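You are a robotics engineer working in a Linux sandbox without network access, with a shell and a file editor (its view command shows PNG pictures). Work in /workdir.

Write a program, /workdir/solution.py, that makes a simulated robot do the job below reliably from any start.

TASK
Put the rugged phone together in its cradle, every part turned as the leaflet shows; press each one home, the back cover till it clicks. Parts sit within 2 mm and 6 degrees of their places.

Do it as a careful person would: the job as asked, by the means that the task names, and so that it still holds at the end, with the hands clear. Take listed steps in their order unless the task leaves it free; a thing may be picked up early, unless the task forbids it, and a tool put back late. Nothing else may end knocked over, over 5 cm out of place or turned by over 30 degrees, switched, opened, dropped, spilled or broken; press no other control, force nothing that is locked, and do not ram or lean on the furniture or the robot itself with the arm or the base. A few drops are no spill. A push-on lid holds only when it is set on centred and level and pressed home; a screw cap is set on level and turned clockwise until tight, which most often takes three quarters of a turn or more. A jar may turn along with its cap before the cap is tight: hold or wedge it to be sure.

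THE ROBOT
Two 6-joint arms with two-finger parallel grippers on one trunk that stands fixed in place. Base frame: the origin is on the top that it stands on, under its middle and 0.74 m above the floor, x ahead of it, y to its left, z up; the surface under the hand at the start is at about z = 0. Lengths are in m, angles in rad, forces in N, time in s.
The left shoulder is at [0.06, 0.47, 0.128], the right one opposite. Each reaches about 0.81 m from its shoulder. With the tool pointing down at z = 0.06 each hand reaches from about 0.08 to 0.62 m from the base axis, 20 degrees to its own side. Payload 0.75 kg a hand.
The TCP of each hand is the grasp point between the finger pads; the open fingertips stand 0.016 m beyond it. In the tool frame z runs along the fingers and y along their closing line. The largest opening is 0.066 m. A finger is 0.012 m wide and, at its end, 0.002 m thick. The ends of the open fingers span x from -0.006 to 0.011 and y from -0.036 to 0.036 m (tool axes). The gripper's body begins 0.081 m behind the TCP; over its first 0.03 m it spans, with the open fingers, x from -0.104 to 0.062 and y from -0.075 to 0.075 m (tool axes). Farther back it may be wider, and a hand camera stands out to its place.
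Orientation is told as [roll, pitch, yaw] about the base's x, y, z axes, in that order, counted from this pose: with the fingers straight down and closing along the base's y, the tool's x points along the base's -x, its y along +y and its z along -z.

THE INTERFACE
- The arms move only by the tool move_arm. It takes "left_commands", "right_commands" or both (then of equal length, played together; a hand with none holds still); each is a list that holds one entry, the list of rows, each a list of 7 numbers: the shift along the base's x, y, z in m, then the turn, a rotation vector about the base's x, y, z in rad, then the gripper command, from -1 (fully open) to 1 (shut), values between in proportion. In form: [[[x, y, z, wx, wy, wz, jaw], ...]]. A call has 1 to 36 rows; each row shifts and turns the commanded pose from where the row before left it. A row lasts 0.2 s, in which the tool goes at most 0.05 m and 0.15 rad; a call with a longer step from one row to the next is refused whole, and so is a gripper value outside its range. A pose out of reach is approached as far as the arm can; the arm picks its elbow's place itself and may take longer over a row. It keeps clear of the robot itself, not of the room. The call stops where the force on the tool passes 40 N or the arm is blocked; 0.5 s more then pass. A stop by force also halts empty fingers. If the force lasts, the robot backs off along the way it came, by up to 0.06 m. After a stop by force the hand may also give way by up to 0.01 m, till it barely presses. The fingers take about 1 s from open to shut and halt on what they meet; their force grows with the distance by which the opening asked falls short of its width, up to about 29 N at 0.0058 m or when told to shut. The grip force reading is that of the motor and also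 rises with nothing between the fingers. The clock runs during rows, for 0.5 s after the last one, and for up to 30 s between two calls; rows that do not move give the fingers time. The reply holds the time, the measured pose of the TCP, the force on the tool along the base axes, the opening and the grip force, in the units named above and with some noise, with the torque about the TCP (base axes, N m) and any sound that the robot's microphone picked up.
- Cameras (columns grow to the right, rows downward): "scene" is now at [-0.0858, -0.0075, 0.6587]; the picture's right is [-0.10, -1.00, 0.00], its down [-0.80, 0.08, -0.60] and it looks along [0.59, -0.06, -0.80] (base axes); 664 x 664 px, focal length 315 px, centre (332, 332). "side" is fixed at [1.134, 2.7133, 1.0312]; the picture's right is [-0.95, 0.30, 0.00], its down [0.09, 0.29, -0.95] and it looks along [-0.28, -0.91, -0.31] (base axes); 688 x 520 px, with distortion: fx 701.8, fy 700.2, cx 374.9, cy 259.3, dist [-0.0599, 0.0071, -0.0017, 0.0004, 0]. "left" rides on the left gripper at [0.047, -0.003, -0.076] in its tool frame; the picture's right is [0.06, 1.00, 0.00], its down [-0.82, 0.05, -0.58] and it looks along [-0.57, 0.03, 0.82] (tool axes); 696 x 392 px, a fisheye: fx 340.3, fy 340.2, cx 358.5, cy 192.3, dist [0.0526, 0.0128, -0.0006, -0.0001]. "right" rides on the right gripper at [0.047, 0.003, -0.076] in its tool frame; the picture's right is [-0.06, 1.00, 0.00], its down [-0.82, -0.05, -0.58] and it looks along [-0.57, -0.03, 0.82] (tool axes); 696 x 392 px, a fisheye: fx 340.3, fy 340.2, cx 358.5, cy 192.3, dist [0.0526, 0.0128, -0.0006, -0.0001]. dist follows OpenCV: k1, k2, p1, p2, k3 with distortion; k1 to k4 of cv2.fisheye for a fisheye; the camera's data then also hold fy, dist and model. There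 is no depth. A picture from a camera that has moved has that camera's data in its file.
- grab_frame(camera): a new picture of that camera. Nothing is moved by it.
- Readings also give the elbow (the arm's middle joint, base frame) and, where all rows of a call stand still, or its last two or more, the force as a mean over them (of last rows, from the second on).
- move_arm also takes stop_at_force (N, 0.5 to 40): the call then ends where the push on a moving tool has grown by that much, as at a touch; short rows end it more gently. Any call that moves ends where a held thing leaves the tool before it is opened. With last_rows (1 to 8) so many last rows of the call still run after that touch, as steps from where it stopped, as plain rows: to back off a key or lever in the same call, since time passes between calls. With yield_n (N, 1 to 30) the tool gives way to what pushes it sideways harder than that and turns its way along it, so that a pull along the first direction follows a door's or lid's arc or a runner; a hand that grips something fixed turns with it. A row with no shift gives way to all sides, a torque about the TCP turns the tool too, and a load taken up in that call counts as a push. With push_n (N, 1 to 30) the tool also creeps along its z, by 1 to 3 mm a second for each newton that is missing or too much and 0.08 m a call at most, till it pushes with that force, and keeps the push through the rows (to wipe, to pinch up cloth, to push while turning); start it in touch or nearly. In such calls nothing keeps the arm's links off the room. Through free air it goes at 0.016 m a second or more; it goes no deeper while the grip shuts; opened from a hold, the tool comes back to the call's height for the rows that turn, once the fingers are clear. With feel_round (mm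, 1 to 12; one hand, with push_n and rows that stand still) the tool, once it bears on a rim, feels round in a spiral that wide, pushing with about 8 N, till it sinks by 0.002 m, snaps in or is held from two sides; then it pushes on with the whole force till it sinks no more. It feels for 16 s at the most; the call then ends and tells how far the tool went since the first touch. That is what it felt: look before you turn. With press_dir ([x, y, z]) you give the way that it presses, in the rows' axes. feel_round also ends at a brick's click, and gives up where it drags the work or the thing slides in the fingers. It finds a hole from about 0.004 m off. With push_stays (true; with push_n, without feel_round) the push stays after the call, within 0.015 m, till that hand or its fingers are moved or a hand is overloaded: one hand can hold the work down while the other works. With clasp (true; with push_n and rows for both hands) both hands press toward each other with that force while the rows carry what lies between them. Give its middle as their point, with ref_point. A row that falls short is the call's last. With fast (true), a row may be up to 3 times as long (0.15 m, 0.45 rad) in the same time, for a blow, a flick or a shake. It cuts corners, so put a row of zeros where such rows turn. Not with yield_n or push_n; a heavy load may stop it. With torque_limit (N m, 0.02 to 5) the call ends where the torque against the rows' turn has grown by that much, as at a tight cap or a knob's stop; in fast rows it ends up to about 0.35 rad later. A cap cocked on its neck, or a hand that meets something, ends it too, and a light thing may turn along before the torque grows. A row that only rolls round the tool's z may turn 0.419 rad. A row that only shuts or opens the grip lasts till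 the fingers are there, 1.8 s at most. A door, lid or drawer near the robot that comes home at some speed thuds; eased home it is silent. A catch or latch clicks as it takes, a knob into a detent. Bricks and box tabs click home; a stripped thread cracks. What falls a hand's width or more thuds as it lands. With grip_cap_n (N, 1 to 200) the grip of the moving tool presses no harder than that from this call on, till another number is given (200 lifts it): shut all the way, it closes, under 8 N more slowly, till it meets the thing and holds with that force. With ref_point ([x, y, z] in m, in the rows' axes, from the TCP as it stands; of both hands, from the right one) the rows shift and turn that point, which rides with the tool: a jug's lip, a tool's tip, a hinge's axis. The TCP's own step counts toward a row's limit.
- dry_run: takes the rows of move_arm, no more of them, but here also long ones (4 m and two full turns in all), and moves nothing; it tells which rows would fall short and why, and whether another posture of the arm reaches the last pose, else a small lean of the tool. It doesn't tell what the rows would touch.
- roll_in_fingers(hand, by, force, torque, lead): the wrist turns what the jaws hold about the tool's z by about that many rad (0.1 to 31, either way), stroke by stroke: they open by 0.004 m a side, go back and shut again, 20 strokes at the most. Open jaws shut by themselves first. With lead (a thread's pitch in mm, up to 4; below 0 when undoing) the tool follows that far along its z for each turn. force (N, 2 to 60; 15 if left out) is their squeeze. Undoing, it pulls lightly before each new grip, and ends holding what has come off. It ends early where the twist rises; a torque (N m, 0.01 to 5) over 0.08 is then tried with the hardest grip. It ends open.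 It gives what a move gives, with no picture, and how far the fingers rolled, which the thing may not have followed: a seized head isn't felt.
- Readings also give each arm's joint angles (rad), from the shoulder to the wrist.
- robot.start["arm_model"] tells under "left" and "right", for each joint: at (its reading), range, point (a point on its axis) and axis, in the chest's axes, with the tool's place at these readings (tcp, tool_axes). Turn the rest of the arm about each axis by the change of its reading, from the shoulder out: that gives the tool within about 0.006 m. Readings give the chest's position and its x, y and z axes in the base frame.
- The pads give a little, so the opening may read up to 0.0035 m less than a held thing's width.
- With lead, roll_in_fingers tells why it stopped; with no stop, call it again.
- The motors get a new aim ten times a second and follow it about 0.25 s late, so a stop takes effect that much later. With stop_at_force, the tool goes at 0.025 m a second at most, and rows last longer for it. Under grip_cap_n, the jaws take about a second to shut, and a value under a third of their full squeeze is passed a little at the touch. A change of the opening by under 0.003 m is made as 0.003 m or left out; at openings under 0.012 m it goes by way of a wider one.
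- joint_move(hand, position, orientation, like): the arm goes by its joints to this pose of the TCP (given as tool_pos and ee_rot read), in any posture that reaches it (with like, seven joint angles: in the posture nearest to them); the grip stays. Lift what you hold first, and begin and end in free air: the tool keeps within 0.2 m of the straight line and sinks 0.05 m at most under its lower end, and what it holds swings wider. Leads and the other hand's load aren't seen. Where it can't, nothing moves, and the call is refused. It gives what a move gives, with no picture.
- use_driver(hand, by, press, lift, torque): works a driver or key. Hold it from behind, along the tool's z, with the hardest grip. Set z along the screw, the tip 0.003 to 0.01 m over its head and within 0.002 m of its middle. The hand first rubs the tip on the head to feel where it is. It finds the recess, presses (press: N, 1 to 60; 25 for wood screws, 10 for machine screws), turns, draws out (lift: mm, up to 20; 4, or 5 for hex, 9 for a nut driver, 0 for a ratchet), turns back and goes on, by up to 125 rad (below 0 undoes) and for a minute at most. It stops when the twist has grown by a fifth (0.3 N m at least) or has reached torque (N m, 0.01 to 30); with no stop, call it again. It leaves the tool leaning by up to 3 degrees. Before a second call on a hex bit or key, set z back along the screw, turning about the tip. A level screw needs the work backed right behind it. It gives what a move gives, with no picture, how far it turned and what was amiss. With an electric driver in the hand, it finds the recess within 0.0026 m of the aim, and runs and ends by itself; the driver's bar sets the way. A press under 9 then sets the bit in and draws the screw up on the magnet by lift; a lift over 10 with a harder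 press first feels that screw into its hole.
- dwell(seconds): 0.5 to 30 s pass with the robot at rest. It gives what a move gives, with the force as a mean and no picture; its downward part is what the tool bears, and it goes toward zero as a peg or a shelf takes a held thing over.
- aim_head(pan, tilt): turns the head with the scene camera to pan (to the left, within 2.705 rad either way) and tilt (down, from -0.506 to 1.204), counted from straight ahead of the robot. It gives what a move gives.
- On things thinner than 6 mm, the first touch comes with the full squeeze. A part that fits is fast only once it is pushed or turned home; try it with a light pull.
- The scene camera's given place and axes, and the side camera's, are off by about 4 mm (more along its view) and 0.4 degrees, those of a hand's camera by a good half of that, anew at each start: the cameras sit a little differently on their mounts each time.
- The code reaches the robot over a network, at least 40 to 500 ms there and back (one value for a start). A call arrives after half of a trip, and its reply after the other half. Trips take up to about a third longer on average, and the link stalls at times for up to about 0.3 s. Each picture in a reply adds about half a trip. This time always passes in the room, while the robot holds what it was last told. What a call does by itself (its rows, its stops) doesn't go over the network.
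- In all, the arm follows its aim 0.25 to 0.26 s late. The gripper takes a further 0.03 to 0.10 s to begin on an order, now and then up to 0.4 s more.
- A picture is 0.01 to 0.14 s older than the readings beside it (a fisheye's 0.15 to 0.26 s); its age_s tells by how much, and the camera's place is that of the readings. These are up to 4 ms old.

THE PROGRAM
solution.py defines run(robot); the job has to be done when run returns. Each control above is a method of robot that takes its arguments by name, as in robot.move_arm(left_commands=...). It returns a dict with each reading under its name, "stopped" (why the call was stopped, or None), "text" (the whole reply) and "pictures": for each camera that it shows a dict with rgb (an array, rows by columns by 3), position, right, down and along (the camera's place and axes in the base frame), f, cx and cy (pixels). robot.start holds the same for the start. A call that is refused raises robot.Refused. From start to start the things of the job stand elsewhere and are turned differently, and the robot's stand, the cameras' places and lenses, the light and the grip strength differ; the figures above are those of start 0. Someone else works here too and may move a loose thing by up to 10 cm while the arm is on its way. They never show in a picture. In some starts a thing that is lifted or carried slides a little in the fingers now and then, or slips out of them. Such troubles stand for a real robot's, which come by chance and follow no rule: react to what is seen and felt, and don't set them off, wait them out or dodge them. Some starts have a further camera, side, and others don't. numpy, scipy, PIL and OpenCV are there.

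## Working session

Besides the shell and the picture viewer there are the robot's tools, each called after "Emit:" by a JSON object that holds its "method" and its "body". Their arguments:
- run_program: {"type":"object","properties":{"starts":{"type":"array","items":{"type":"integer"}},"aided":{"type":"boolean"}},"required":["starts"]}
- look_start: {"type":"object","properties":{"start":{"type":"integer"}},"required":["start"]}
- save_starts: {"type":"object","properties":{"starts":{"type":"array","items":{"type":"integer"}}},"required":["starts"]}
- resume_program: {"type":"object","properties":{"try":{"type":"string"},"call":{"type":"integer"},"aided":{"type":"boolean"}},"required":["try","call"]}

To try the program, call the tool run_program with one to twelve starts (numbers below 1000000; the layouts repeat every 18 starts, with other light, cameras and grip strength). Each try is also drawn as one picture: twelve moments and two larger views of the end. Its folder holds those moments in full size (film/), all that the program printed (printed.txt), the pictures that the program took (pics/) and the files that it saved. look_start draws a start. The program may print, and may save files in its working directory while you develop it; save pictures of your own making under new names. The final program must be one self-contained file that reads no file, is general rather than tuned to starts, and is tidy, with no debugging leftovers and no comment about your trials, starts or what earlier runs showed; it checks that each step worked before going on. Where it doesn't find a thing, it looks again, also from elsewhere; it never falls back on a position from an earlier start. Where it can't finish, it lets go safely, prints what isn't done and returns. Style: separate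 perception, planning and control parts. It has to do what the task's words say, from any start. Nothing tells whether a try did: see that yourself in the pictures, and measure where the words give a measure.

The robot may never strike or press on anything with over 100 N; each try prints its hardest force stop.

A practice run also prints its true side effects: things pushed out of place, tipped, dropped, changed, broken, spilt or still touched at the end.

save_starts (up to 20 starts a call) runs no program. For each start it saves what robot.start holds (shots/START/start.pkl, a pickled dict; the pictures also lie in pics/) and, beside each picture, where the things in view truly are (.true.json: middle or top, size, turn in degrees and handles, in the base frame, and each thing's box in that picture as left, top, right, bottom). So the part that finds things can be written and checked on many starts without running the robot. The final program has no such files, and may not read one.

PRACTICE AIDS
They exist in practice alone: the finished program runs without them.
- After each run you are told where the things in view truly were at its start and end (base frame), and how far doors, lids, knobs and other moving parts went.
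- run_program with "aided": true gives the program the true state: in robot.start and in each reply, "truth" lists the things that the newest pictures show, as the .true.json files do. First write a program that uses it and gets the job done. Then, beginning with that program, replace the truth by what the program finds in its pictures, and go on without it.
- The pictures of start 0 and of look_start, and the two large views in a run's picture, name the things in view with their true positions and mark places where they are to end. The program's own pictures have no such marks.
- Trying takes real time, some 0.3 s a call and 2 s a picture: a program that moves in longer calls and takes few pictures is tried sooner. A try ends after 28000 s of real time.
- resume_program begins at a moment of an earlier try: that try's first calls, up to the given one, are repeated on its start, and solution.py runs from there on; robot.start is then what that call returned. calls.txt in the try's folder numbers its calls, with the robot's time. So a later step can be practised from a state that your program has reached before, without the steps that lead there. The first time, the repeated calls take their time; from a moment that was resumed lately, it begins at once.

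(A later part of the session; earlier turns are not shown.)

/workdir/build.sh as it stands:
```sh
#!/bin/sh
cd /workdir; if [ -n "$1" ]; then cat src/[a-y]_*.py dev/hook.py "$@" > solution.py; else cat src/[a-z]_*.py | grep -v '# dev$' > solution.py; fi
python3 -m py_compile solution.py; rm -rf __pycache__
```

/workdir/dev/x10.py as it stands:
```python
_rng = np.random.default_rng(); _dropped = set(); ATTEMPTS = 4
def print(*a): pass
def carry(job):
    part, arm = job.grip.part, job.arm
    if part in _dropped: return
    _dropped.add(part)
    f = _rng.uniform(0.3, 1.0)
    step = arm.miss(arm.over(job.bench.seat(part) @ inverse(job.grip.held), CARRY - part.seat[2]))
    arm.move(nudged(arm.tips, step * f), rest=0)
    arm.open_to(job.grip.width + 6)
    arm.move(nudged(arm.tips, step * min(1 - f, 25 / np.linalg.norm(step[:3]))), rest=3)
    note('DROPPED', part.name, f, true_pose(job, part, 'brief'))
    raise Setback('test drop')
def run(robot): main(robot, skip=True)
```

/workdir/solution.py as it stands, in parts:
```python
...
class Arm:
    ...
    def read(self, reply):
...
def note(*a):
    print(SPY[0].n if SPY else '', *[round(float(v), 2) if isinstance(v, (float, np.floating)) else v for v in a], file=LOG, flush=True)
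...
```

```bash
cd /workdir && cat src/i_lookout.py src/j_job.py src/z_run.py
```

```text
# ======================================================================================
# Looking: the moves that serve perception
# ======================================================================================

HEAD_POSES = ((0.0, 0.95), (0.35, 1.1), (-0.35, 0.8))
CALIBRATION_POSES = ((0, 0, 55, 0), (70, 20, 55, 0), (40, 0, 60, 1.4), (70, -10, 60, -1.4))
SURVEY_POSES = ((170, -60, 170), (260, 0, 170), (200, 100, 170), (70, 80, 160))


class Lookout:
    """Takes the hands' cameras to where they see things, and keeps the bench up to date."""

    def __init__(self, robot, bench):
        self.bench = bench
        base = self.find_base(robot)
        self.arms = [Arm(robot, name, base) for name in ("left", "right")]

    @staticmethod
    def find_base(robot):
        likeness, base = find_cradle(robot.start["pictures"]["scene"])
        note("cradle", likeness)  # dev
        for pan, tilt in HEAD_POSES:
            if likeness < LIKE:
                robot.aim_head(pan=pan, tilt=tilt)
                likeness, base = find_cradle(robot.grab_frame(camera="scene")["pictures"]["scene"])
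        if likeness < LIKE:
            raise Setback("the cradle is not to be seen")
        return base

    def call_up(self, arm):
        """Clears the bench for one arm."""
        for other in self.arms:
            if other is not arm:
                other.park()

    def look(self, arm, solids=(), untouched=False):
        """A view from the hand. Whatever it shows of the cradle goes into the arm's calibration."""
        view, covariance = arm.look()
        fit = fit_camera(view, covariance, [*self.bench.solids(), *solids], untouched)
        if fit.seen > 15 and fit.agreement > 0.6:
            arm.model.learn(arm.joints, fit)
        note("look", arm.name, "seen %.0f %.2f" % (fit.seen, fit.agreement), step_between(view.pose, fit.pose) * DEG)  # dev
        return view.at(arm.model.camera(arm.joints)[0])

    def calibrate(self, arm):
        """Learns where the camera sits by the fingers, and where the hand truly is by the cradle."""
        self.call_up(arm)
        arm.move(downward(0, -15, 130))
        shots = []
        for opening in (16, 40, FULL_OPENING):
            arm.open_to(opening)
            shots.append((arm.picture(), arm.opening))
        arm.model.mount = fit_mount(shots, arm.model.mount).pose
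        for x, y, z in ((0, -15, 130), (30, -30, 150), (-20, 10, 110)):
            arm.move(downward(arm.side * x, y, z))
            fit = first_camera_fit(*arm.look())
            note("first", fit.seen, fit.agreement)  # dev
            if fit.agreement > 0.6:
                break
        else:
            raise Setback(f"the {arm.name} camera does not show the cradle")
        arm.model.learn(arm.joints, fit)
        for x, y, z, yaw in CALIBRATION_POSES:
            arm.move(downward(arm.side * x, y, z, arm.side * yaw), rest=2)
            self.look(arm, untouched=True)

    def survey(self, arm, offset=(0, 0, 0), untouched=False):
        """Views from high over the arm's half of the mat."""
        self.call_up(arm)
        arm.set_opening(FULL_OPENING)
        arm.rise(70)
        views = []
        for x, y, z in np.add(SURVEY_POSES, offset):
            arm.move(downward(arm.side * x, y, z), rest=2)
            views.append(self.look(arm, untouched=untouched))
        return views

    def take_stock(self):
        views = []
        for arm in self.arms:
            self.calibrate(arm)
            views += self.survey(arm, untouched=True)
        for part, pose in find_parts(views, PARTS).items():
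            self.bench.enter(part, pose)

    def circle(self, part, point):
        """Views of a place from three sides."""
        arm, poses = plan_circle(self.arms, point, 60 + 0.3 * part.size[0])
        self.call_up(arm)
        arm.rise(70)
        arm.set_opening(FULL_OPENING)
        views = []
        for pose in poses:
            arm.move(pose, rest=3)
            views.append(self.look(arm))
        return views

    def likely_places(self, part):
        """Where to look for a part: where it last was, then where wider views show something like it."""
        if part in self.bench.places:
            yield self.bench.places[part][:3, 3]
        for offset in ((0, 0, 0), (-40, 25, -35)):
            views = [view for arm in self.arms for view in self.survey(arm, offset)]
            yield best_match(without(views, self.bench.others(part)), part, MAT_TOP)[1][:3, 3]

    def seek(self, part):
        """Finds a part that is not known to lie where it was."""
        for point in self.likely_places(part):
            for size in (130, 40):
                views = self.circle(part, point)
                score, pose = find_stray(views, part, point, size) if len(views) > 1 else (0.0, make_pose(point))
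                note("SEEK", part.name, len(views), score, pose[:3, 3], np.degrees(tilt_of(pose)), true_pose(self, part, pose))  # dev
                keep_views(self, views, part, point, size, pose)  # dev
                near, point = np.linalg.norm(pose[:2, 3] - point[:2]) < 15, pose[:3, 3]
                if near or score < LIKE:
                    break
            if score > 0.6:
                return self.bench.update(part, pose)
        raise Setback("it is not to be found")

    def locate(self, arm, part, views):
        """Takes one more view of a loose part from near by and fits its pose."""
        views.append(self.look(arm))
        pose, doubt = self.bench.places[part], 1.0
        if len(views) == 1:
            likeness, pose = search_near(views, part, pose, 20)
            note("likeness", likeness)  # dev
            if likeness < LIKE:
                raise Setback("it is not where it was")
            doubt = 2.0
        fit = fit_part(views, part, pose, spread((doubt, doubt, 0.3), (0.1, 0.1, 2 * doubt if part.symmetry else 0.01)))
        note("located", fit.seen, fit.agreement, fit.pose[:3, 3], np.degrees(yaw_of(fit.pose)), true_pose(self, part, fit.pose))  # dev
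        if fit.agreement < 0.5:
            overlay(views[-1], part, fit.pose)  # dev
            raise Setback("it does not show clearly")
        if turned_round(views, part, fit.pose):
            raise Setback("it lies the other way round")
        self.bench.places[part] = fit.pose
        return fit.pose

    def track_phone(self, view, solids):
        """The phone's pose as this view shows it."""
        fit = fit_phone(view, self.bench.frame, self.bench.seated, solids)
        note("phone", fit.seen, fit.agreement, step_between(np.eye(4), fit.pose) * DEG)  # dev
        if fit.agreement < 0.5:
            return self.bench.frame
        self.bench.frame = levelled(fit.pose, 0.0)
        return fit.pose

    def inspect(self, arm, part):
        """Looks at a part in its pocket; tells by what step it misses its seat."""
        bench = self.bench
        self.call_up(arm)
        arm.set_opening(FULL_OPENING)
        arm.move(upright(arm.tips, apply(bench.seat(part), (0, 0, part.size[2] + 20))), pace=8, rest=4)
        view = self.look(arm)
        seat = self.track_phone(view, [(bench.seat(part), part.size)]) @ bench.seats[part]
        others = [(pose, other.size) for other, pose in bench.others(part) if other is not MAIN_BOARD]
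        fit = fit_part([view], part, seat, spread(1.0, (3, 3, 3 if part.symmetry else 0.01)), others)
        note("SEATED", part.name, fit.seen, fit.agreement, step_between(seat, fit.pose) * DEG, true_pose(self, part, seat))  # dev
        overlay(view, part, fit.pose)  # dev
        bench.places[part] = bench.seat(part) @ inverse(seat) @ fit.pose
        if fit.agreement < 0.4 or not bench.in_pocket(part):
            raise Setback("it does not lie in its pocket")
        return step_between(seat, fit.pose)


# ======================================================================================
# The job
# ======================================================================================

CARRY = 36.0
ATTEMPTS = 6


@dataclass
class Grip:
    """A part in the hand: its width between the fingers and its pose from the fingertips."""
    part: Part
    width: float
    held: np.ndarray


class Job:
    """Takes the parts into the phone one by one. Only one arm is at work at a time."""

    def __init__(self, robot):
        self.bench = Bench()
        self.lookout = Lookout(robot, self.bench)
        self.arms = self.lookout.arms
        self.arm, self.grip, self.snaps_before, self.failures = self.arms[0], None, 0, Counter()

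    @property
    def snapped(self):
        """Whether the part that is being put in has been heard to snap home."""
        return sum(arm.snaps for arm in self.arms) > self.snaps_before

    @property
    def holding(self):
        return self.grip is not None and -3.0 < self.arm.opening - self.grip.width < 1.5

    def reach_for(self, part, grasp):
        """Brings the open fingers down around a loose part; gives the part's pose."""
        arm, hold, views = self.arm, grasp.hold, []
        arm.set_opening(grasp.opening)
        arm.move(arm.over(self.bench.places[part] @ hold, 40), rest=2)
        pose = self.lookout.locate(arm, part, views)
        clear = part.size[2] - part.grip_height + 3
        for attempt in range(7):
            arm.hover(pose @ hold, 16)
            arm.glide(arm.over(pose @ hold, clear), 1.5)
            pose = self.lookout.locate(arm, part, views[:1])
            note("gate", arm.miss(arm.over(pose @ hold, clear)) * DEG)  # dev
            if np.linalg.norm(arm.miss(arm.over(pose @ hold, clear))[:2]) < 2.5:
                arm.glide(shifted(pose @ hold, z=0.2), 0.4)
                note("glide", arm.miss(pose @ hold) * DEG, arm.force)  # dev
                arm.rest()
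                note("rested", arm.miss(pose @ hold) * DEG, arm.force)  # dev
                miss = arm.miss(pose @ hold)
                if np.linalg.norm(miss[:2]) < 1.8 and abs(miss[2]) < 0.7 + 0.15 * attempt:
                    return pose
                if attempt and miss[2] < -2.0:
                    break
            arm.rise((pose @ hold)[2, 3] + 24)
        raise Setback("the fingers did not get to it")

    def pick(self, part, grasp):
        if grasp is None:
            raise Setback("no hand can take it as it lies")
        note("pick", part.name, grasp.arm.name, grasp.hold[:3, 2], grasp.way, grasp.opening - grasp.width)  # dev
        arm = self.arm = grasp.arm
        self.lookout.call_up(arm)
        self.failures[grasp.way] += 1
        pose = self.reach_for(part, grasp)
        arm.open_to(0)
        note("grip", arm.opening, grasp.width, arm.miss(pose @ grasp.hold) * DEG, arm.force)  # dev
        held = inverse(arm.tips) @ pose
        held[1, 3] = 0.0
        if part is not COVER:
            held[:3, :3] = grasp.hold[:3, :3].T
        self.grip = Grip(part, grasp.width, held)
        if not self.holding:
            self.grip = None
            raise Setback("the fingers did not close on it")
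        self.failures.clear()
        arm.rise(arm.tips[2, 3] + max(CARRY - pose[2, 3], 14), rest=2)
        self.check_hold()
        checkpoint(self)  # dev

    def check_hold(self):
        """Finds the part's pose in the fingers; gives the view past it and that pose."""
        arm, grip = self.arm, self.grip
        if not self.holding:
            raise Setback("it has slipped out of the fingers")
        self.bench.places[grip.part] = arm.tips @ grip.held
        view = self.lookout.look(arm)
        fit = fit_held(view.at(arm.model.mount), grip.part, grip.held)
        note("hold", fit.seen, fit.agreement, fit.pose[:3, 3], step_between(grip.held, fit.pose) * DEG, arm.opening)  # dev
        overlay(view.at(arm.model.mount), grip.part, fit.pose)  # dev
        if fit.agreement < 0.35:
            raise Setback("it sits askew in the fingers")
        return view, fit.pose

    def release(self):
        arm, grip = self.arm, self.grip
        arm.bear(2.0)
        self.bench.places[grip.part], self.grip = arm.tips @ grip.held, None
        arm.open_to(grip.width + (20 if grip.part is COVER else 5.5))
        arm.rise(arm.tips[2, 3] + 16)

    def set_down(self):
        """Lays the held part on a free spot of the mat."""
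        arm, part, held = self.arm, self.grip.part, self.grip.held
        arm.rise(arm.tips[2, 3] + CARRY - (arm.tips @ held)[2, 3])
        spot = free_spot(arm.model, part, arm.tips @ held, held, self.bench.obstacles(part))
        if spot is None:
            raise Setback("there is no room to lay it down")
        note("set down", spot[:3, 3])  # dev
        target = spot @ inverse(held)
        arm.move(arm.over(target, CARRY - MAT_TOP), pace=12)
        arm.hover(target, 12, 0.03)
        arm.glide(shifted(target, z=3))
        arm.sink(target)
        self.release()
        self.bench.places[part] = levelled(self.bench.places[part], MAT_TOP)

    def choose_grasp(self, part, goal, ways):
        costs = {way: 25 * self.failures[way] for way in ways}
        return plan_grasp(self.arms, part, self.bench.places[part], goal, self.bench.obstacles(part), costs)

    def fetch(self, part):
        """Takes a part the way it fits into the phone. If it lies badly for that, it goes by way of the mat."""
        pose, seat = self.bench.places[part], self.bench.seat(part)
        grasp = self.choose_grasp(part, seat, [fitting_way(part)])
        if grasp is None or grasp.cramped or self.failures[grasp.way] > 1 or tilt_of(pose) > 0.03 or pose[2, 3] > RISER_TOP + 1:
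            self.pick(part, self.choose_grasp(part, levelled(pose, MAT_TOP), all_ways(part)))
            self.set_down()
            grasp = self.choose_grasp(part, seat, [fitting_way(part)])
        self.pick(part, grasp)

    def push(self, part):
        """Presses ever harder, until the part snaps in or has had all the force it needs."""
        for force in (6, 12, 17, 22) + (26,) * part.snaps + (29, 32, 34) * (part is COVER):
            if not self.snapped:
                self.arm.bear(force)
                note("lean", force, self.arm.tips[:3, 3], self.arm.force, extra(self.arm.reply))  # dev
        self.arm.bear(5.0)

    def insert(self):
        """Brings the held part into its pocket."""
        arm, part, held, touches = self.arm, self.grip.part, self.grip.held, 0
        carry(self)  # dev
        arm.move(arm.over(self.bench.seat(part) @ inverse(held), CARRY - part.seat[2]))
        for attempt in range(10):
            arm.hover(self.bench.seat(part) @ inverse(held), 15, 0.4 / np.linalg.norm(part.size[:2] / 2) + 0.002)
            view, held = self.check_hold()
            seat = self.lookout.track_phone(view, [(arm.tips @ held, part.size)]) @ self.bench.seats[part]
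            target = seat @ inverse(held)
            arm.glide(shifted(target, z=3.3))
            miss = step_between(arm.tips @ held, seat)
            note("glide", miss * DEG, arm.force)  # dev
            if np.linalg.norm(miss[:2]) < 0.6 + 0.1 * attempt and miss[2] > -4.0 - 0.3 * attempt:
                height = arm.sink(target)
                note("DEPTH", part.name, held[2, 3], height, arm.miss(target)[:2], arm.force[2])  # dev
                if not self.snapped and (height > 1.8 or touches):
                    arm.feel_for_pocket()
                    arm.bear(3.0)
                    height = -arm.miss(target)[2]
                    note("FELT", part.name, held[2, 3], height, arm.miss(target)[:2], arm.force)  # dev
                if part.snaps and not self.snapped:
                    self.push(part)
                    note("HELDPRESS", part.name, self.snapped, arm.miss(target) * DEG, arm.force)  # dev
                touches += 1
                if self.snapped or height < 1.5 + 0.3 * touches and (touches > 1 or not part.snaps):
                    return
                arm.bear(2.0)
            arm.rise(target[2, 3] + 23)
        raise Setback("it did not go into its pocket")

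    def press(self, part):
        """Presses a part home with the shut fingers; tells how far above its seat they feel it."""
        arm = self.arm
        spot = upright(arm.tips, apply(self.bench.seat(part), (*part.press_spot, part.size[2])))
        arm.set_opening(0)
        for _ in range(5):
            arm.hover(spot, 12, 0.03)
            if np.linalg.norm(arm.glide(shifted(spot, z=2.5), 0.5)[:2]) < 1.5:
                break
            arm.rise(spot[2, 3] + 20)
        self.push(part)
        height = -arm.miss(spot)[2]
        note("PRESSED", part.name, self.snapped, arm.miss(spot) * DEG, arm.force)  # dev
        arm.bear(2.0)
        arm.rise(spot[2, 3] + 12)
        return height

    def secure(self, part, leeway):
        """Makes sure that a part in its pocket is home: by its snap, or else by touch and sight."""
        if not self.snapped:
            self.lookout.inspect(self.arm, part)
            felt = self.press(part)
        if part.snaps and not self.snapped:
            raise Setback("it did not snap in")
        if not part.snaps:
            miss = self.lookout.inspect(self.arm, part)
            note("HOME", part.name, felt, miss[2], np.degrees(np.linalg.norm(miss[3:5])))  # dev
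            if (felt + miss[2]) / 2 > 0.85 + leeway or np.linalg.norm(miss[3:5]) > 0.08:
                raise Setback("it stands proud of its pocket")

    def let_go(self):
        """Gets the hand empty and clear of the work, whatever it was doing."""
        arm, grip = self.arm, self.grip
        if self.holding and self.snapped:
            self.release()
        elif self.holding:
            self.set_down()
        else:
            if grip is not None:
                self.bench.places[grip.part], self.grip = arm.tips @ grip.held, None
            arm.open_to(arm.opening + 6)
        arm.rise(60)

    def install(self, part):
        self.snaps_before = sum(arm.snaps for arm in self.arms)
        for attempt in range(ATTEMPTS):
            try:
                if attempt or part not in self.bench.places:
                    self.let_go()
                    if not self.snapped:
                        self.lookout.seek(part)
                if not self.snapped and not (attempt % 2 and self.bench.in_pocket(part)):
                    self.fetch(part)
                    self.insert()
                    self.release()
                self.secure(part, leeway=0.15 * attempt)
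            except Setback as setback:
                print(f"Setback with the {part.name}: {setback}.")
                note("SETBACK", part.name, setback)  # dev
                checkpoint(self)  # dev
            else:
                del self.bench.places[part]
                self.bench.seated[part] = self.bench.seats[part]
                checkpoint(self)  # dev
                return
        raise Setback(f"the {part.name} could not be put in")

    def finish(self):
        """Leaves both hands empty and clear of the phone."""
        for _ in range(3):
            try:
                self.let_go()
                for arm in self.arms:
                    arm.park()
                return
            except Setback as setback:
                print(f"Setback in clearing the hands: {setback}.")


def run(robot):
    job, to_do = None, list(PARTS)
    try:
        job = Job(robot)
        job.lookout.take_stock()
        while to_do:
            job.install(to_do[0])
            to_do.pop(0)
        print("The phone is together: every part is home and the back cover has clicked.")
    except Setback as setback:
        print(f"Stopping because {setback}. Not put in: {', '.join(part.name for part in to_do)}.")
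    if job is not None:
        job.finish()
```

```bash
cd /workdir && cat dev/hook.py dev/x5.py dev/summ.py dev/sub.py; ls runs; df -h /workdir | tail -1; nproc; free -g
```

```text
# ---- dev hook
import pickle as _pickle, time as _time, traceback as _tb
np.set_printoptions(suppress=True, linewidth=200, precision=2)
DEG = np.array([1, 1, 1, 57.3, 57.3, 57.3])
class Spy:
    def __init__(s, r): s.r, s.start, s.Refused, s.log, s.n, s.truth = r, r.start, r.Refused, open('log.pkl', 'wb'), 0, r.start.get('truth')
    def __getattr__(s, name):
        if name.startswith('__') or 'r' not in s.__dict__: raise AttributeError(name)
        def call(**k):
            rep = getattr(s.r, name)(**k); s.n += 1
            if rep.get('truth'): s.truth = rep['truth']
            _pickle.dump((name, k, rep), s.log); return rep
        return call
    def __getstate__(s): return {}
    def save(s): s.log.flush(); note('RSS', __import__('resource').getrusage(0).ru_maxrss // 1024, _time.process_time())
LOG = open('notes.txt', 'a'); SPY = []
def note(*a):
    print(SPY[0].n if SPY else '', *[round(float(v), 2) if isinstance(v, (float, np.floating)) else v for v in a], file=LOG, flush=True)
def extra(rep):
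    return [l for l in rep['text'].split('\n') if not l.startswith(('left_', 'right_', 'time', 'chest', 'head ', 'left joints', 'right joints'))] or ''
_N = {'phone main board': 'main board', 'rugged battery': 'battery'}
def true_pose(job, part, ref=None):
    T = {_N.get(t['name'], t['name']): t for t in (SPY[0].truth or [])}
    if part.name not in T: return None
    t = T[part.name]; o = SPY[0].origin
    P = level_pose(-(t['centre'][1] - o[1]) * 1000, (t['centre'][0] - o[0]) * 1000, t['foot_top_z'][0] * 1000, np.radians(t['yaw'] + 90))
    if ref == 'brief' if isinstance(ref, str) else False: return P[:3, 3], 'tilt', t['tilt']
    return (P if ref is None else (step_between(ref, P) * DEG)[[0, 1, 2, 5]], 'tilt', t['tilt'])
def overlay(view, part, pose):
    e = part_edges(part, apply(inverse(pose), view.position)).placed(pose); p = view.project(e.points); ok = view.shows(p)
    c = view.project(apply(pose, (0, 0, 4))); r = int(max(60, abs(p - c).max() * 1.3)); k = 180 / r
    im = cv2.warpAffine(view.image.astype(np.uint8), np.array([[-k, 0, 180 + k * c[0]], [0, -k, 180 + k * c[1]]]), (360, 360), flags=cv2.INTER_CUBIC)
    for q, o in zip(180 - k * (p - c), ok): cv2.circle(im, tuple(np.round(q * 8).astype(int).tolist()), 6, (0, 255, 0) if o else (255, 0, 0), -1, cv2.LINE_AA, 3)
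    n = SPY[0].n if SPY else 0; cv2.putText(im, str(n), (3, 14), 0, .5, (255, 255, 0)); cv2.imwrite('ov%04d.png' % n, im[..., ::-1])
def begin(robot):
    robot = Spy(robot); SPY.append(robot)
    robot.origin = ([t['centre'] for t in robot.truth or [] if t['name'] == 'phone frame'] or [None])[0]
    return robot
def _register():
    import sys, types
    m = sys.modules['sol'] = types.ModuleType('sol')
    for k, v in list(globals().items()):
        if isinstance(v, type) and v.__module__ in (__name__, 'sol'): v.__module__ = 'sol'; setattr(m, k, v)
def checkpoint(job, extra=None):
    _register(); _pickle.dump((job, SPY[0].n, SPY[0].origin, extra), open('cp%d.pkl' % SPY[0].n, 'wb')); note('CHECKPOINT')
def restore(robot, path):
    _register(); job, n, origin, ex = _pickle.load(open(path, 'rb')); robot.n = n; robot.origin = origin
    for a in job.arms: a.robot = robot
    by = {p.name: p for p in PARTS}; b = job.bench
    for d in ('places', 'seats', 'seated'): setattr(b, d, {by[p.name]: v for p, v in getattr(b, d).items()})
    if job.grip: job.grip.part = by[job.grip.part.name]
    return job, ex
def keep_views(look, views, part, point, size, pose):
    _register(); vs = [copy(v) for v in views]
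    for v in vs: v.image = v.image.astype(np.uint8)
    _pickle.dump((vs, part.name, point, size, pose, true_pose(look, part), [(p.name, q) for p, q in look.bench.others(part)]), open('seek%04d.pkl' % SPY[0].n, 'wb'))
def carry(job): pass
def main(robot, parts=PARTS, cp=None, skip=False):
    robot = begin(robot); job = None
    try:
        if cp: job = restore(robot, cp)[0]
        else: job = Job(robot); job.lookout.take_stock(); checkpoint(job)
        for part in parts:
            if part in job.bench.seated: continue
            try: job.install(part)
            except Setback:
                note('EXC failed', part.name, true_pose(job, part))
                if not skip: raise
                job.let_go(); job.bench.places.pop(part, None)
    except Exception: print(_tb.format_exc()[-400:]); note('EXC', _tb.format_exc())
    try: job.finish()
    except Exception: print(_tb.format_exc()[-400:])
    robot.save()
def run(robot): main(robot)
import sys,re,glob,numpy as np,collections
np.set_printoptions(suppress=True,linewidth=200,precision=2)
num=lambda l:[float(x) for x in re.findall(r'-?\d+\.?\d*(?:e-?\d+)?',l)]
S=collections.defaultdict(list)
for f in sorted(glob.glob('/workdir/runs/%s*/notes.txt'%sys.argv[1])):
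    part=None; run=f.split('/')[-2]
    for l in open(f):
        w=l.split()
        if len(w)<2: continue
        if w[1]=='pick': part=w[2]+w[3][:3]*(w[3] not in('left','right'))
        if w[1] in('SETBACK','SEEK','EXC','set'): print(run,l.strip()[:170])
        if w[1]=='slid':
            v=num(l); S[part,'hold'].append(v[1])
            if v[2]>v[1]+0.1: print(run,part,l.strip())
        if w[1]=='HOME': v=num(l); S[part,'felt'].append(v[1]); S[part,'vis'].append(v[2]); S[part,'tilt'].append(v[3])
        if w[1]=='SEATED': v=num(l); S[part,'seated'].append(v[2]); S[part,'off'].append(np.hypot(v[3],v[4]))
        if w[1]=='likeness': v=num(l); S[part,'like'].append(v[1]); len(v)>3 and S[part,'flip'].append(v[2]-v[3])
        if w[1]=='mark': v=num(l); v[1]>10 and S[part,'mark'].append(v[2])
        if w[1]=='RSS': S['-','rss'].append(num(l)[1]); S['-','cpu'].append(num(l)[2])
        if w[1]=='located': S[part,'loc'].append(num(l)[2])
        if w[1] in('cradle','first'): S['-',w[1]].append(num(l)[-1])
        if w[1] in('gate','DEPTH','FELT','pick'): S[part,'n'+w[1]].append(1)
if len(sys.argv)>2:
  for p in dict.fromkeys(k[0] for k in S):
    print(p,'|',' '.join('%s %s'%(k[1],len(v) if k[1][0]=='n' else '%.2f..%.2f'%(min(v),max(v))) for k,v in S.items() if k[0]==p))
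def sub(f,a,b):
    f='/workdir/'+f; s=open(f).read(); assert a in s,(f,a); open(f,'w').write(s.replace(a,b,1))
def between(f,a,b,new):
    f='/workdir/'+f; s=open(f).read(); i=s.index(a); j=s.index(b,i) if b else len(s); open(f,'w').write(s[:i]+new+s[j:])
006_start0
006_start6
007_start0
008_start0
009_start0
010_start0
011_start0
012_start0
013_start0
014_start0
015_start0
016_start0
017_start0
018_start1
018_start2
018_start3
018_start4
019_start0
020_start3
020_start5
020_start6
021_start10
021_start11
021_start12
021_start7
021_start8
021_start9
022_start13
022_start14
023_start11
023_start15
023_start16
023_start17
023_start18
023_start19
023_start20
023_start21
024_start101
024_start102
024_start103
024_start104
024_start105
024_start106
024_start107
024_start108
025_start22
025_start23
025_start24
025_start25
025_start26
025_start27
/dev/vda        252G  5.9G   76G   8% /
2
               total        used        free      shared  buff/cache   available
Mem:               3           0           3           0           0           3
Swap:              0           0           0
```

```bash
cd /workdir && sed -i 's/^def print(\*a): pass$/_print = print\ndef print(*a, **k): k and _print(*a, **k)/' dev/x10.py && head -4 dev/x10.py && ./build.sh dev/x10.py && python3 -c "
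import importlib.util,os
os.makedirs('/tmp/t',exist_ok=True); os.chdir('/tmp/t')
s=importlib.util.spec_from_file_location('solution','/workdir/solution.py'); m=importlib.util.module_from_spec(s); s.loader.exec_module(m); m.note('a',1.0); m.print('x'); print(open('notes.txt').read())"; rm -rf __pycache__
```

```text
_rng = np.random.default_rng(); _dropped = set(); ATTEMPTS = 4
_print = print
def print(*a, **k): k and _print(*a, **k)
def carry(job):Traceback (most recent call last):
  File "<string>", line 4, in <module>
    s=importlib.util.spec_from_file_location('solution','/workdir/solution.py'); m=importlib.util.module_from_spec(s); s.loader.exec_module(m); m.note('a',1.0); m.print('x'); print(open('notes.txt').read())
                                                                                                                       ~~~~~~~~~~~~~~~~~~~~^^^
  File "<frozen importlib._bootstrap_external>", line 1023, in exec_module
  File "<frozen importlib._bootstrap>", line 488, in _call_with_frames_removed
  File "/workdir/solution.py", line 941, in <module>
    @dataclass
     ^^^^^^^^^
    return wrap(cls)
    return _process_class(cls, init, repr, eq, order, unsafe_hash,
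                          frozen, match_args, kw_only, slots,
                          weakref_slot)
    and _is_type(type, cls, dataclasses, dataclasses.KW_ONLY,
        ~~~~~~~~^^^^^^^^^^^^^^^^^^^^^^^^^^^^^^^^^^^^^^^^^^^^^
                 _is_kw_only))):
                 ^^^^^^^^^^^^
    ns = sys.modules.get(cls.__module__).__dict__
         ^^^^^^^^^^^^^^^^^^^^^^^^^^^^^^^^^^^^^^^^
AttributeError: 'NoneType' object has no attribute '__dict__'. Did you mean: '__dir__'?
```

Emit:
{"method": "run_program", "body": {"starts": [22,23,24,25], "aided": true}}

```text
start 22: the program ran to its end; ended at 3728 s after 1998 calls; force stops 0; side effects: none; picture: runs/026_start22/film.png
truly, at the start (base frame, m): phone main board middle [0.38, 0.185, 0.02], turned -82.0 degrees; earpiece middle [0.245, 0.245, 0.021], turned -15.0 degrees; earphone socket middle [0.22, -0.14, 0.021], turned -76.0 degrees; loudspeaker middle [0.29, -0.13, 0.021], turned -20.0 degrees; coin motor middle [0.38, -0.075, 0.021], turned -90.0 degrees; rugged battery middle [0.39, -0.005, 0.021], turned -85.0 degrees; shield can middle [0.405, 0.115, 0.02], turned -100.0 degrees; card reader middle [0.38, 0.065, 0.02], turned -78.0 degrees; storage module middle [0.4, 0.245, 0.02], turned -10.0 degrees; main camera middle [0.28, 0.17, 0.022], turned -75.0 degrees; wide camera middle [0.32, 0.235, 0.022], turned -102.0 degrees; front camera middle [0.215, 0.18, 0.021], turned -70.0 degrees; charging board middle [0.385, -0.135, 0.021], turned -100.0 degrees; back cover middle [0.32, -0.235, 0.02], turned 0.0 degrees; phone work board middle [0.305, 0.02, 0.009], turned -90.0 degrees; phone frame middle [0.26, 0.02, 0.014], turned -90.0 degrees
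truly, at the end (base frame, m): phone main board middle [0.259, 0.065, 0.017], turned -90.0 degrees; earpiece middle [0.233, 0.091, 0.018], turned -90.0 degrees; earphone socket middle [0.237, -0.054, 0.018], turned -90.0 degrees; loudspeaker middle [0.276, -0.035, 0.018], turned -90.0 degrees; coin motor middle [0.244, -0.034, 0.018], turned -105.0 degrees; rugged battery middle [0.26, 0.012, 0.018], turned -89.0 degrees; shield can middle [0.276, 0.066, 0.021], turned -90.0 degrees; card reader middle [0.257, 0.066, 0.021], turned -89.0 degrees; storage module middle [0.24, 0.066, 0.021], turned -90.0 degrees; main camera middle [0.284, 0.16, 0.019], turned -75.0 degrees; wide camera middle [0.279, 0.142, 0.015], turned 97.0 degrees; front camera middle [0.25, 0.092, 0.018], turned -90.0 degrees; charging board middle [0.27, -0.054, 0.018], turned -90.0 degrees; back cover middle [0.3, -0.215, 0.02], turned -39.0 degrees; yellow small plug middle [0.206, 0.401, 0.009], turned 90.0 degrees; blue flat plug middle [0.213, 0.439, 0.009], turned 90.0 degrees

start 23: the program ran to its end; ended at 4672 s after 2373 calls; force stops 0; side effects: none; picture: runs/026_start23/film.png
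truly, at the start (base frame, m): phone main board middle [0.38, 0.185, 0.02], turned -82.0 degrees; earpiece middle [0.245, 0.245, 0.021], turned -15.0 degrees; earphone socket middle [0.22, -0.14, 0.021], turned -76.0 degrees; loudspeaker middle [0.29, -0.13, 0.021], turned -20.0 degrees; coin motor middle [0.38, -0.075, 0.021], turned -90.0 degrees; rugged battery middle [0.39, -0.005, 0.021], turned -85.0 degrees; shield can middle [0.405, 0.115, 0.02], turned -100.0 degrees; card reader middle [0.38, 0.065, 0.02], turned -78.0 degrees; storage module middle [0.4, 0.245, 0.02], turned -10.0 degrees; main camera middle [0.28, 0.17, 0.022], turned -75.0 degrees; wide camera middle [0.32, 0.235, 0.022], turned -102.0 degrees; front camera middle [0.215, 0.18, 0.021], turned -70.0 degrees; charging board middle [0.385, -0.135, 0.021], turned -100.0 degrees; back cover middle [0.309, -0.273, 0.02], turned 168.0 degrees; phone work board middle [0.305, 0.02, 0.009], turned -90.0 degrees; phone frame middle [0.26, 0.02, 0.014], turned -90.0 degrees
truly, at the end (base frame, m): phone main board middle [0.26, 0.065, 0.017], turned -90.0 degrees; earphone socket middle [0.21, -0.075, 0.014], turned -106.0 degrees; rugged battery middle [0.26, 0.012, 0.018], turned -90.0 degrees; main camera middle [0.296, 0.118, 0.019], turned -98.0 degrees; back cover middle [0.259, 0.02, 0.028], turned -90.0 degrees; yellow small plug middle [0.206, 0.401, 0.009], turned 90.0 degrees; yellow lead middle [0.347, 0.401, 0.007]; blue flat plug middle [0.213, 0.439, 0.009], turned 90.0 degrees; blue lead middle [0.357, 0.439, 0.007]; purple small plug middle [0.203, 0.477, 0.009], turned 90.0 degrees; purple lead middle [0.344, 0.477, 0.007]; lead mat middle [0.35, 0.477, 0.003], turned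 -90.0 degrees; red flat plug middle [0.211, 0.515, 0.009], turned 90.0 degrees; red lead middle [0.355, 0.515, 0.007]; green small plug middle [0.202, 0.553, 0.009], turned 90.0 degrees; green lead middle [0.343, 0.553, 0.007]

start 24: the program ran to its end; ended at 4511 s after 2251 calls; force stops 0; side effects: none; picture: runs/026_start24/film.png
truly, at the start (base frame, m): phone main board middle [0.38, 0.135, 0.02], turned -82.0 degrees; earpiece middle [0.245, 0.195, 0.021], turned -15.0 degrees; earphone socket middle [0.22, -0.19, 0.021], turned -76.0 degrees; loudspeaker middle [0.29, -0.18, 0.021], turned -20.0 degrees; coin motor middle [0.38, -0.125, 0.021], turned -90.0 degrees; rugged battery middle [0.39, -0.055, 0.021], turned -85.0 degrees; shield can middle [0.405, 0.065, 0.02], turned -100.0 degrees; card reader middle [0.38, 0.015, 0.02], turned -78.0 degrees; storage module middle [0.4, 0.195, 0.02], turned -10.0 degrees; main camera middle [0.28, 0.12, 0.022], turned -75.0 degrees; wide camera middle [0.32, 0.185, 0.022], turned -102.0 degrees; front camera middle [0.215, 0.13, 0.021], turned -70.0 degrees; charging board middle [0.385, -0.185, 0.021], turned -100.0 degrees; back cover middle [0.327, -0.265, 0.02], turned -9.0 degrees; phone work board middle [0.305, -0.03, 0.009], turned -90.0 degrees; phone frame middle [0.26, -0.03, 0.014], turned -90.0 degrees
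truly, at the end (base frame, m): phone main board middle [0.26, 0.015, 0.017], turned -90.0 degrees; earpiece middle [0.235, 0.042, 0.018], turned 90.0 degrees; earphone socket middle [0.236, -0.103, 0.018], turned -90.0 degrees; loudspeaker middle [0.276, -0.085, 0.018], turned -90.0 degrees; coin motor middle [0.239, -0.051, 0.018], turned 87.0 degrees; rugged battery middle [0.304, -0.038, 0.022], turned -138.0 degrees; shield can middle [0.31, 0.025, 0.013], turned -91.0 degrees; card reader middle [0.258, 0.017, 0.021], turned -90.0 degrees; storage module middle [0.241, 0.017, 0.021], turned -90.0 degrees; main camera middle [0.286, 0.042, 0.019], turned -90.0 degrees; wide camera middle [0.317, 0.116, 0.015], turned -112.0 degrees; front camera middle [0.251, 0.042, 0.018], turned 0.0 degrees; charging board middle [0.27, -0.103, 0.018], turned -90.0 degrees; back cover middle [0.255, -0.25, 0.02], turned -1.0 degrees; yellow small plug middle [0.214, 0.352, 0.009], turned 91.0 degrees; blue flat plug middle [0.214, 0.389, 0.009], turned 90.0 degrees

start 25: the program ran to its end; ended at 2915 s after 1790 calls; force stops 0; side effects: none; picture: runs/026_start25/film.png
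truly, at the start (base frame, m): phone main board middle [0.38, 0.185, 0.02], turned -82.0 degrees; earpiece middle [0.245, 0.245, 0.021], turned -15.0 degrees; earphone socket middle [0.22, -0.14, 0.021], turned -76.0 degrees; loudspeaker middle [0.29, -0.13, 0.021], turned -20.0 degrees; coin motor middle [0.38, -0.075, 0.021], turned -90.0 degrees; rugged battery middle [0.39, -0.005, 0.021], turned -85.0 degrees; shield can middle [0.405, 0.115, 0.02], turned -100.0 degrees; card reader middle [0.38, 0.065, 0.02], turned -78.0 degrees; storage module middle [0.4, 0.245, 0.02], turned -10.0 degrees; main camera middle [0.28, 0.17, 0.022], turned -75.0 degrees; wide camera middle [0.32, 0.235, 0.022], turned -102.0 degrees; front camera middle [0.215, 0.18, 0.021], turned -70.0 degrees; charging board middle [0.385, -0.135, 0.021], turned -100.0 degrees; back cover middle [0.209, -0.244, 0.02], turned 155.0 degrees; phone work board middle [0.305, 0.02, 0.009], turned -90.0 degrees; phone frame middle [0.26, 0.02, 0.014], turned -90.0 degrees
truly, at the end (base frame, m): phone main board middle [0.26, 0.065, 0.017], turned -90.0 degrees; earpiece middle [0.233, 0.092, 0.018], turned -90.0 degrees; earphone socket middle [0.237, -0.053, 0.018], turned -90.0 degrees; loudspeaker middle [0.276, -0.035, 0.018], turned -90.0 degrees; coin motor middle [0.244, -0.034, 0.018], turned -90.0 degrees; rugged battery middle [0.26, 0.012, 0.018], turned -90.0 degrees; shield can middle [0.277, 0.067, 0.021], turned -89.0 degrees; card reader middle [0.258, 0.066, 0.021], turned -90.0 degrees; storage module middle [0.241, 0.066, 0.021], turned -90.0 degrees; main camera middle [0.285, 0.092, 0.019], turned -89.0 degrees; wide camera middle [0.311, 0.162, 0.015], turned -98.0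 degrees; front camera middle [0.25, 0.092, 0.018], turned -90.0 degrees; charging board middle [0.27, -0.053, 0.018], turned -90.0 degrees; back cover middle [0.26, 0.02, 0.026], turned -90.0 degrees; yellow small plug middle [0.206, 0.401, 0.009], turned 90.0 degrees; blue flat plug middle [0.214, 0.439, 0.009], turned 90.0 degrees
```

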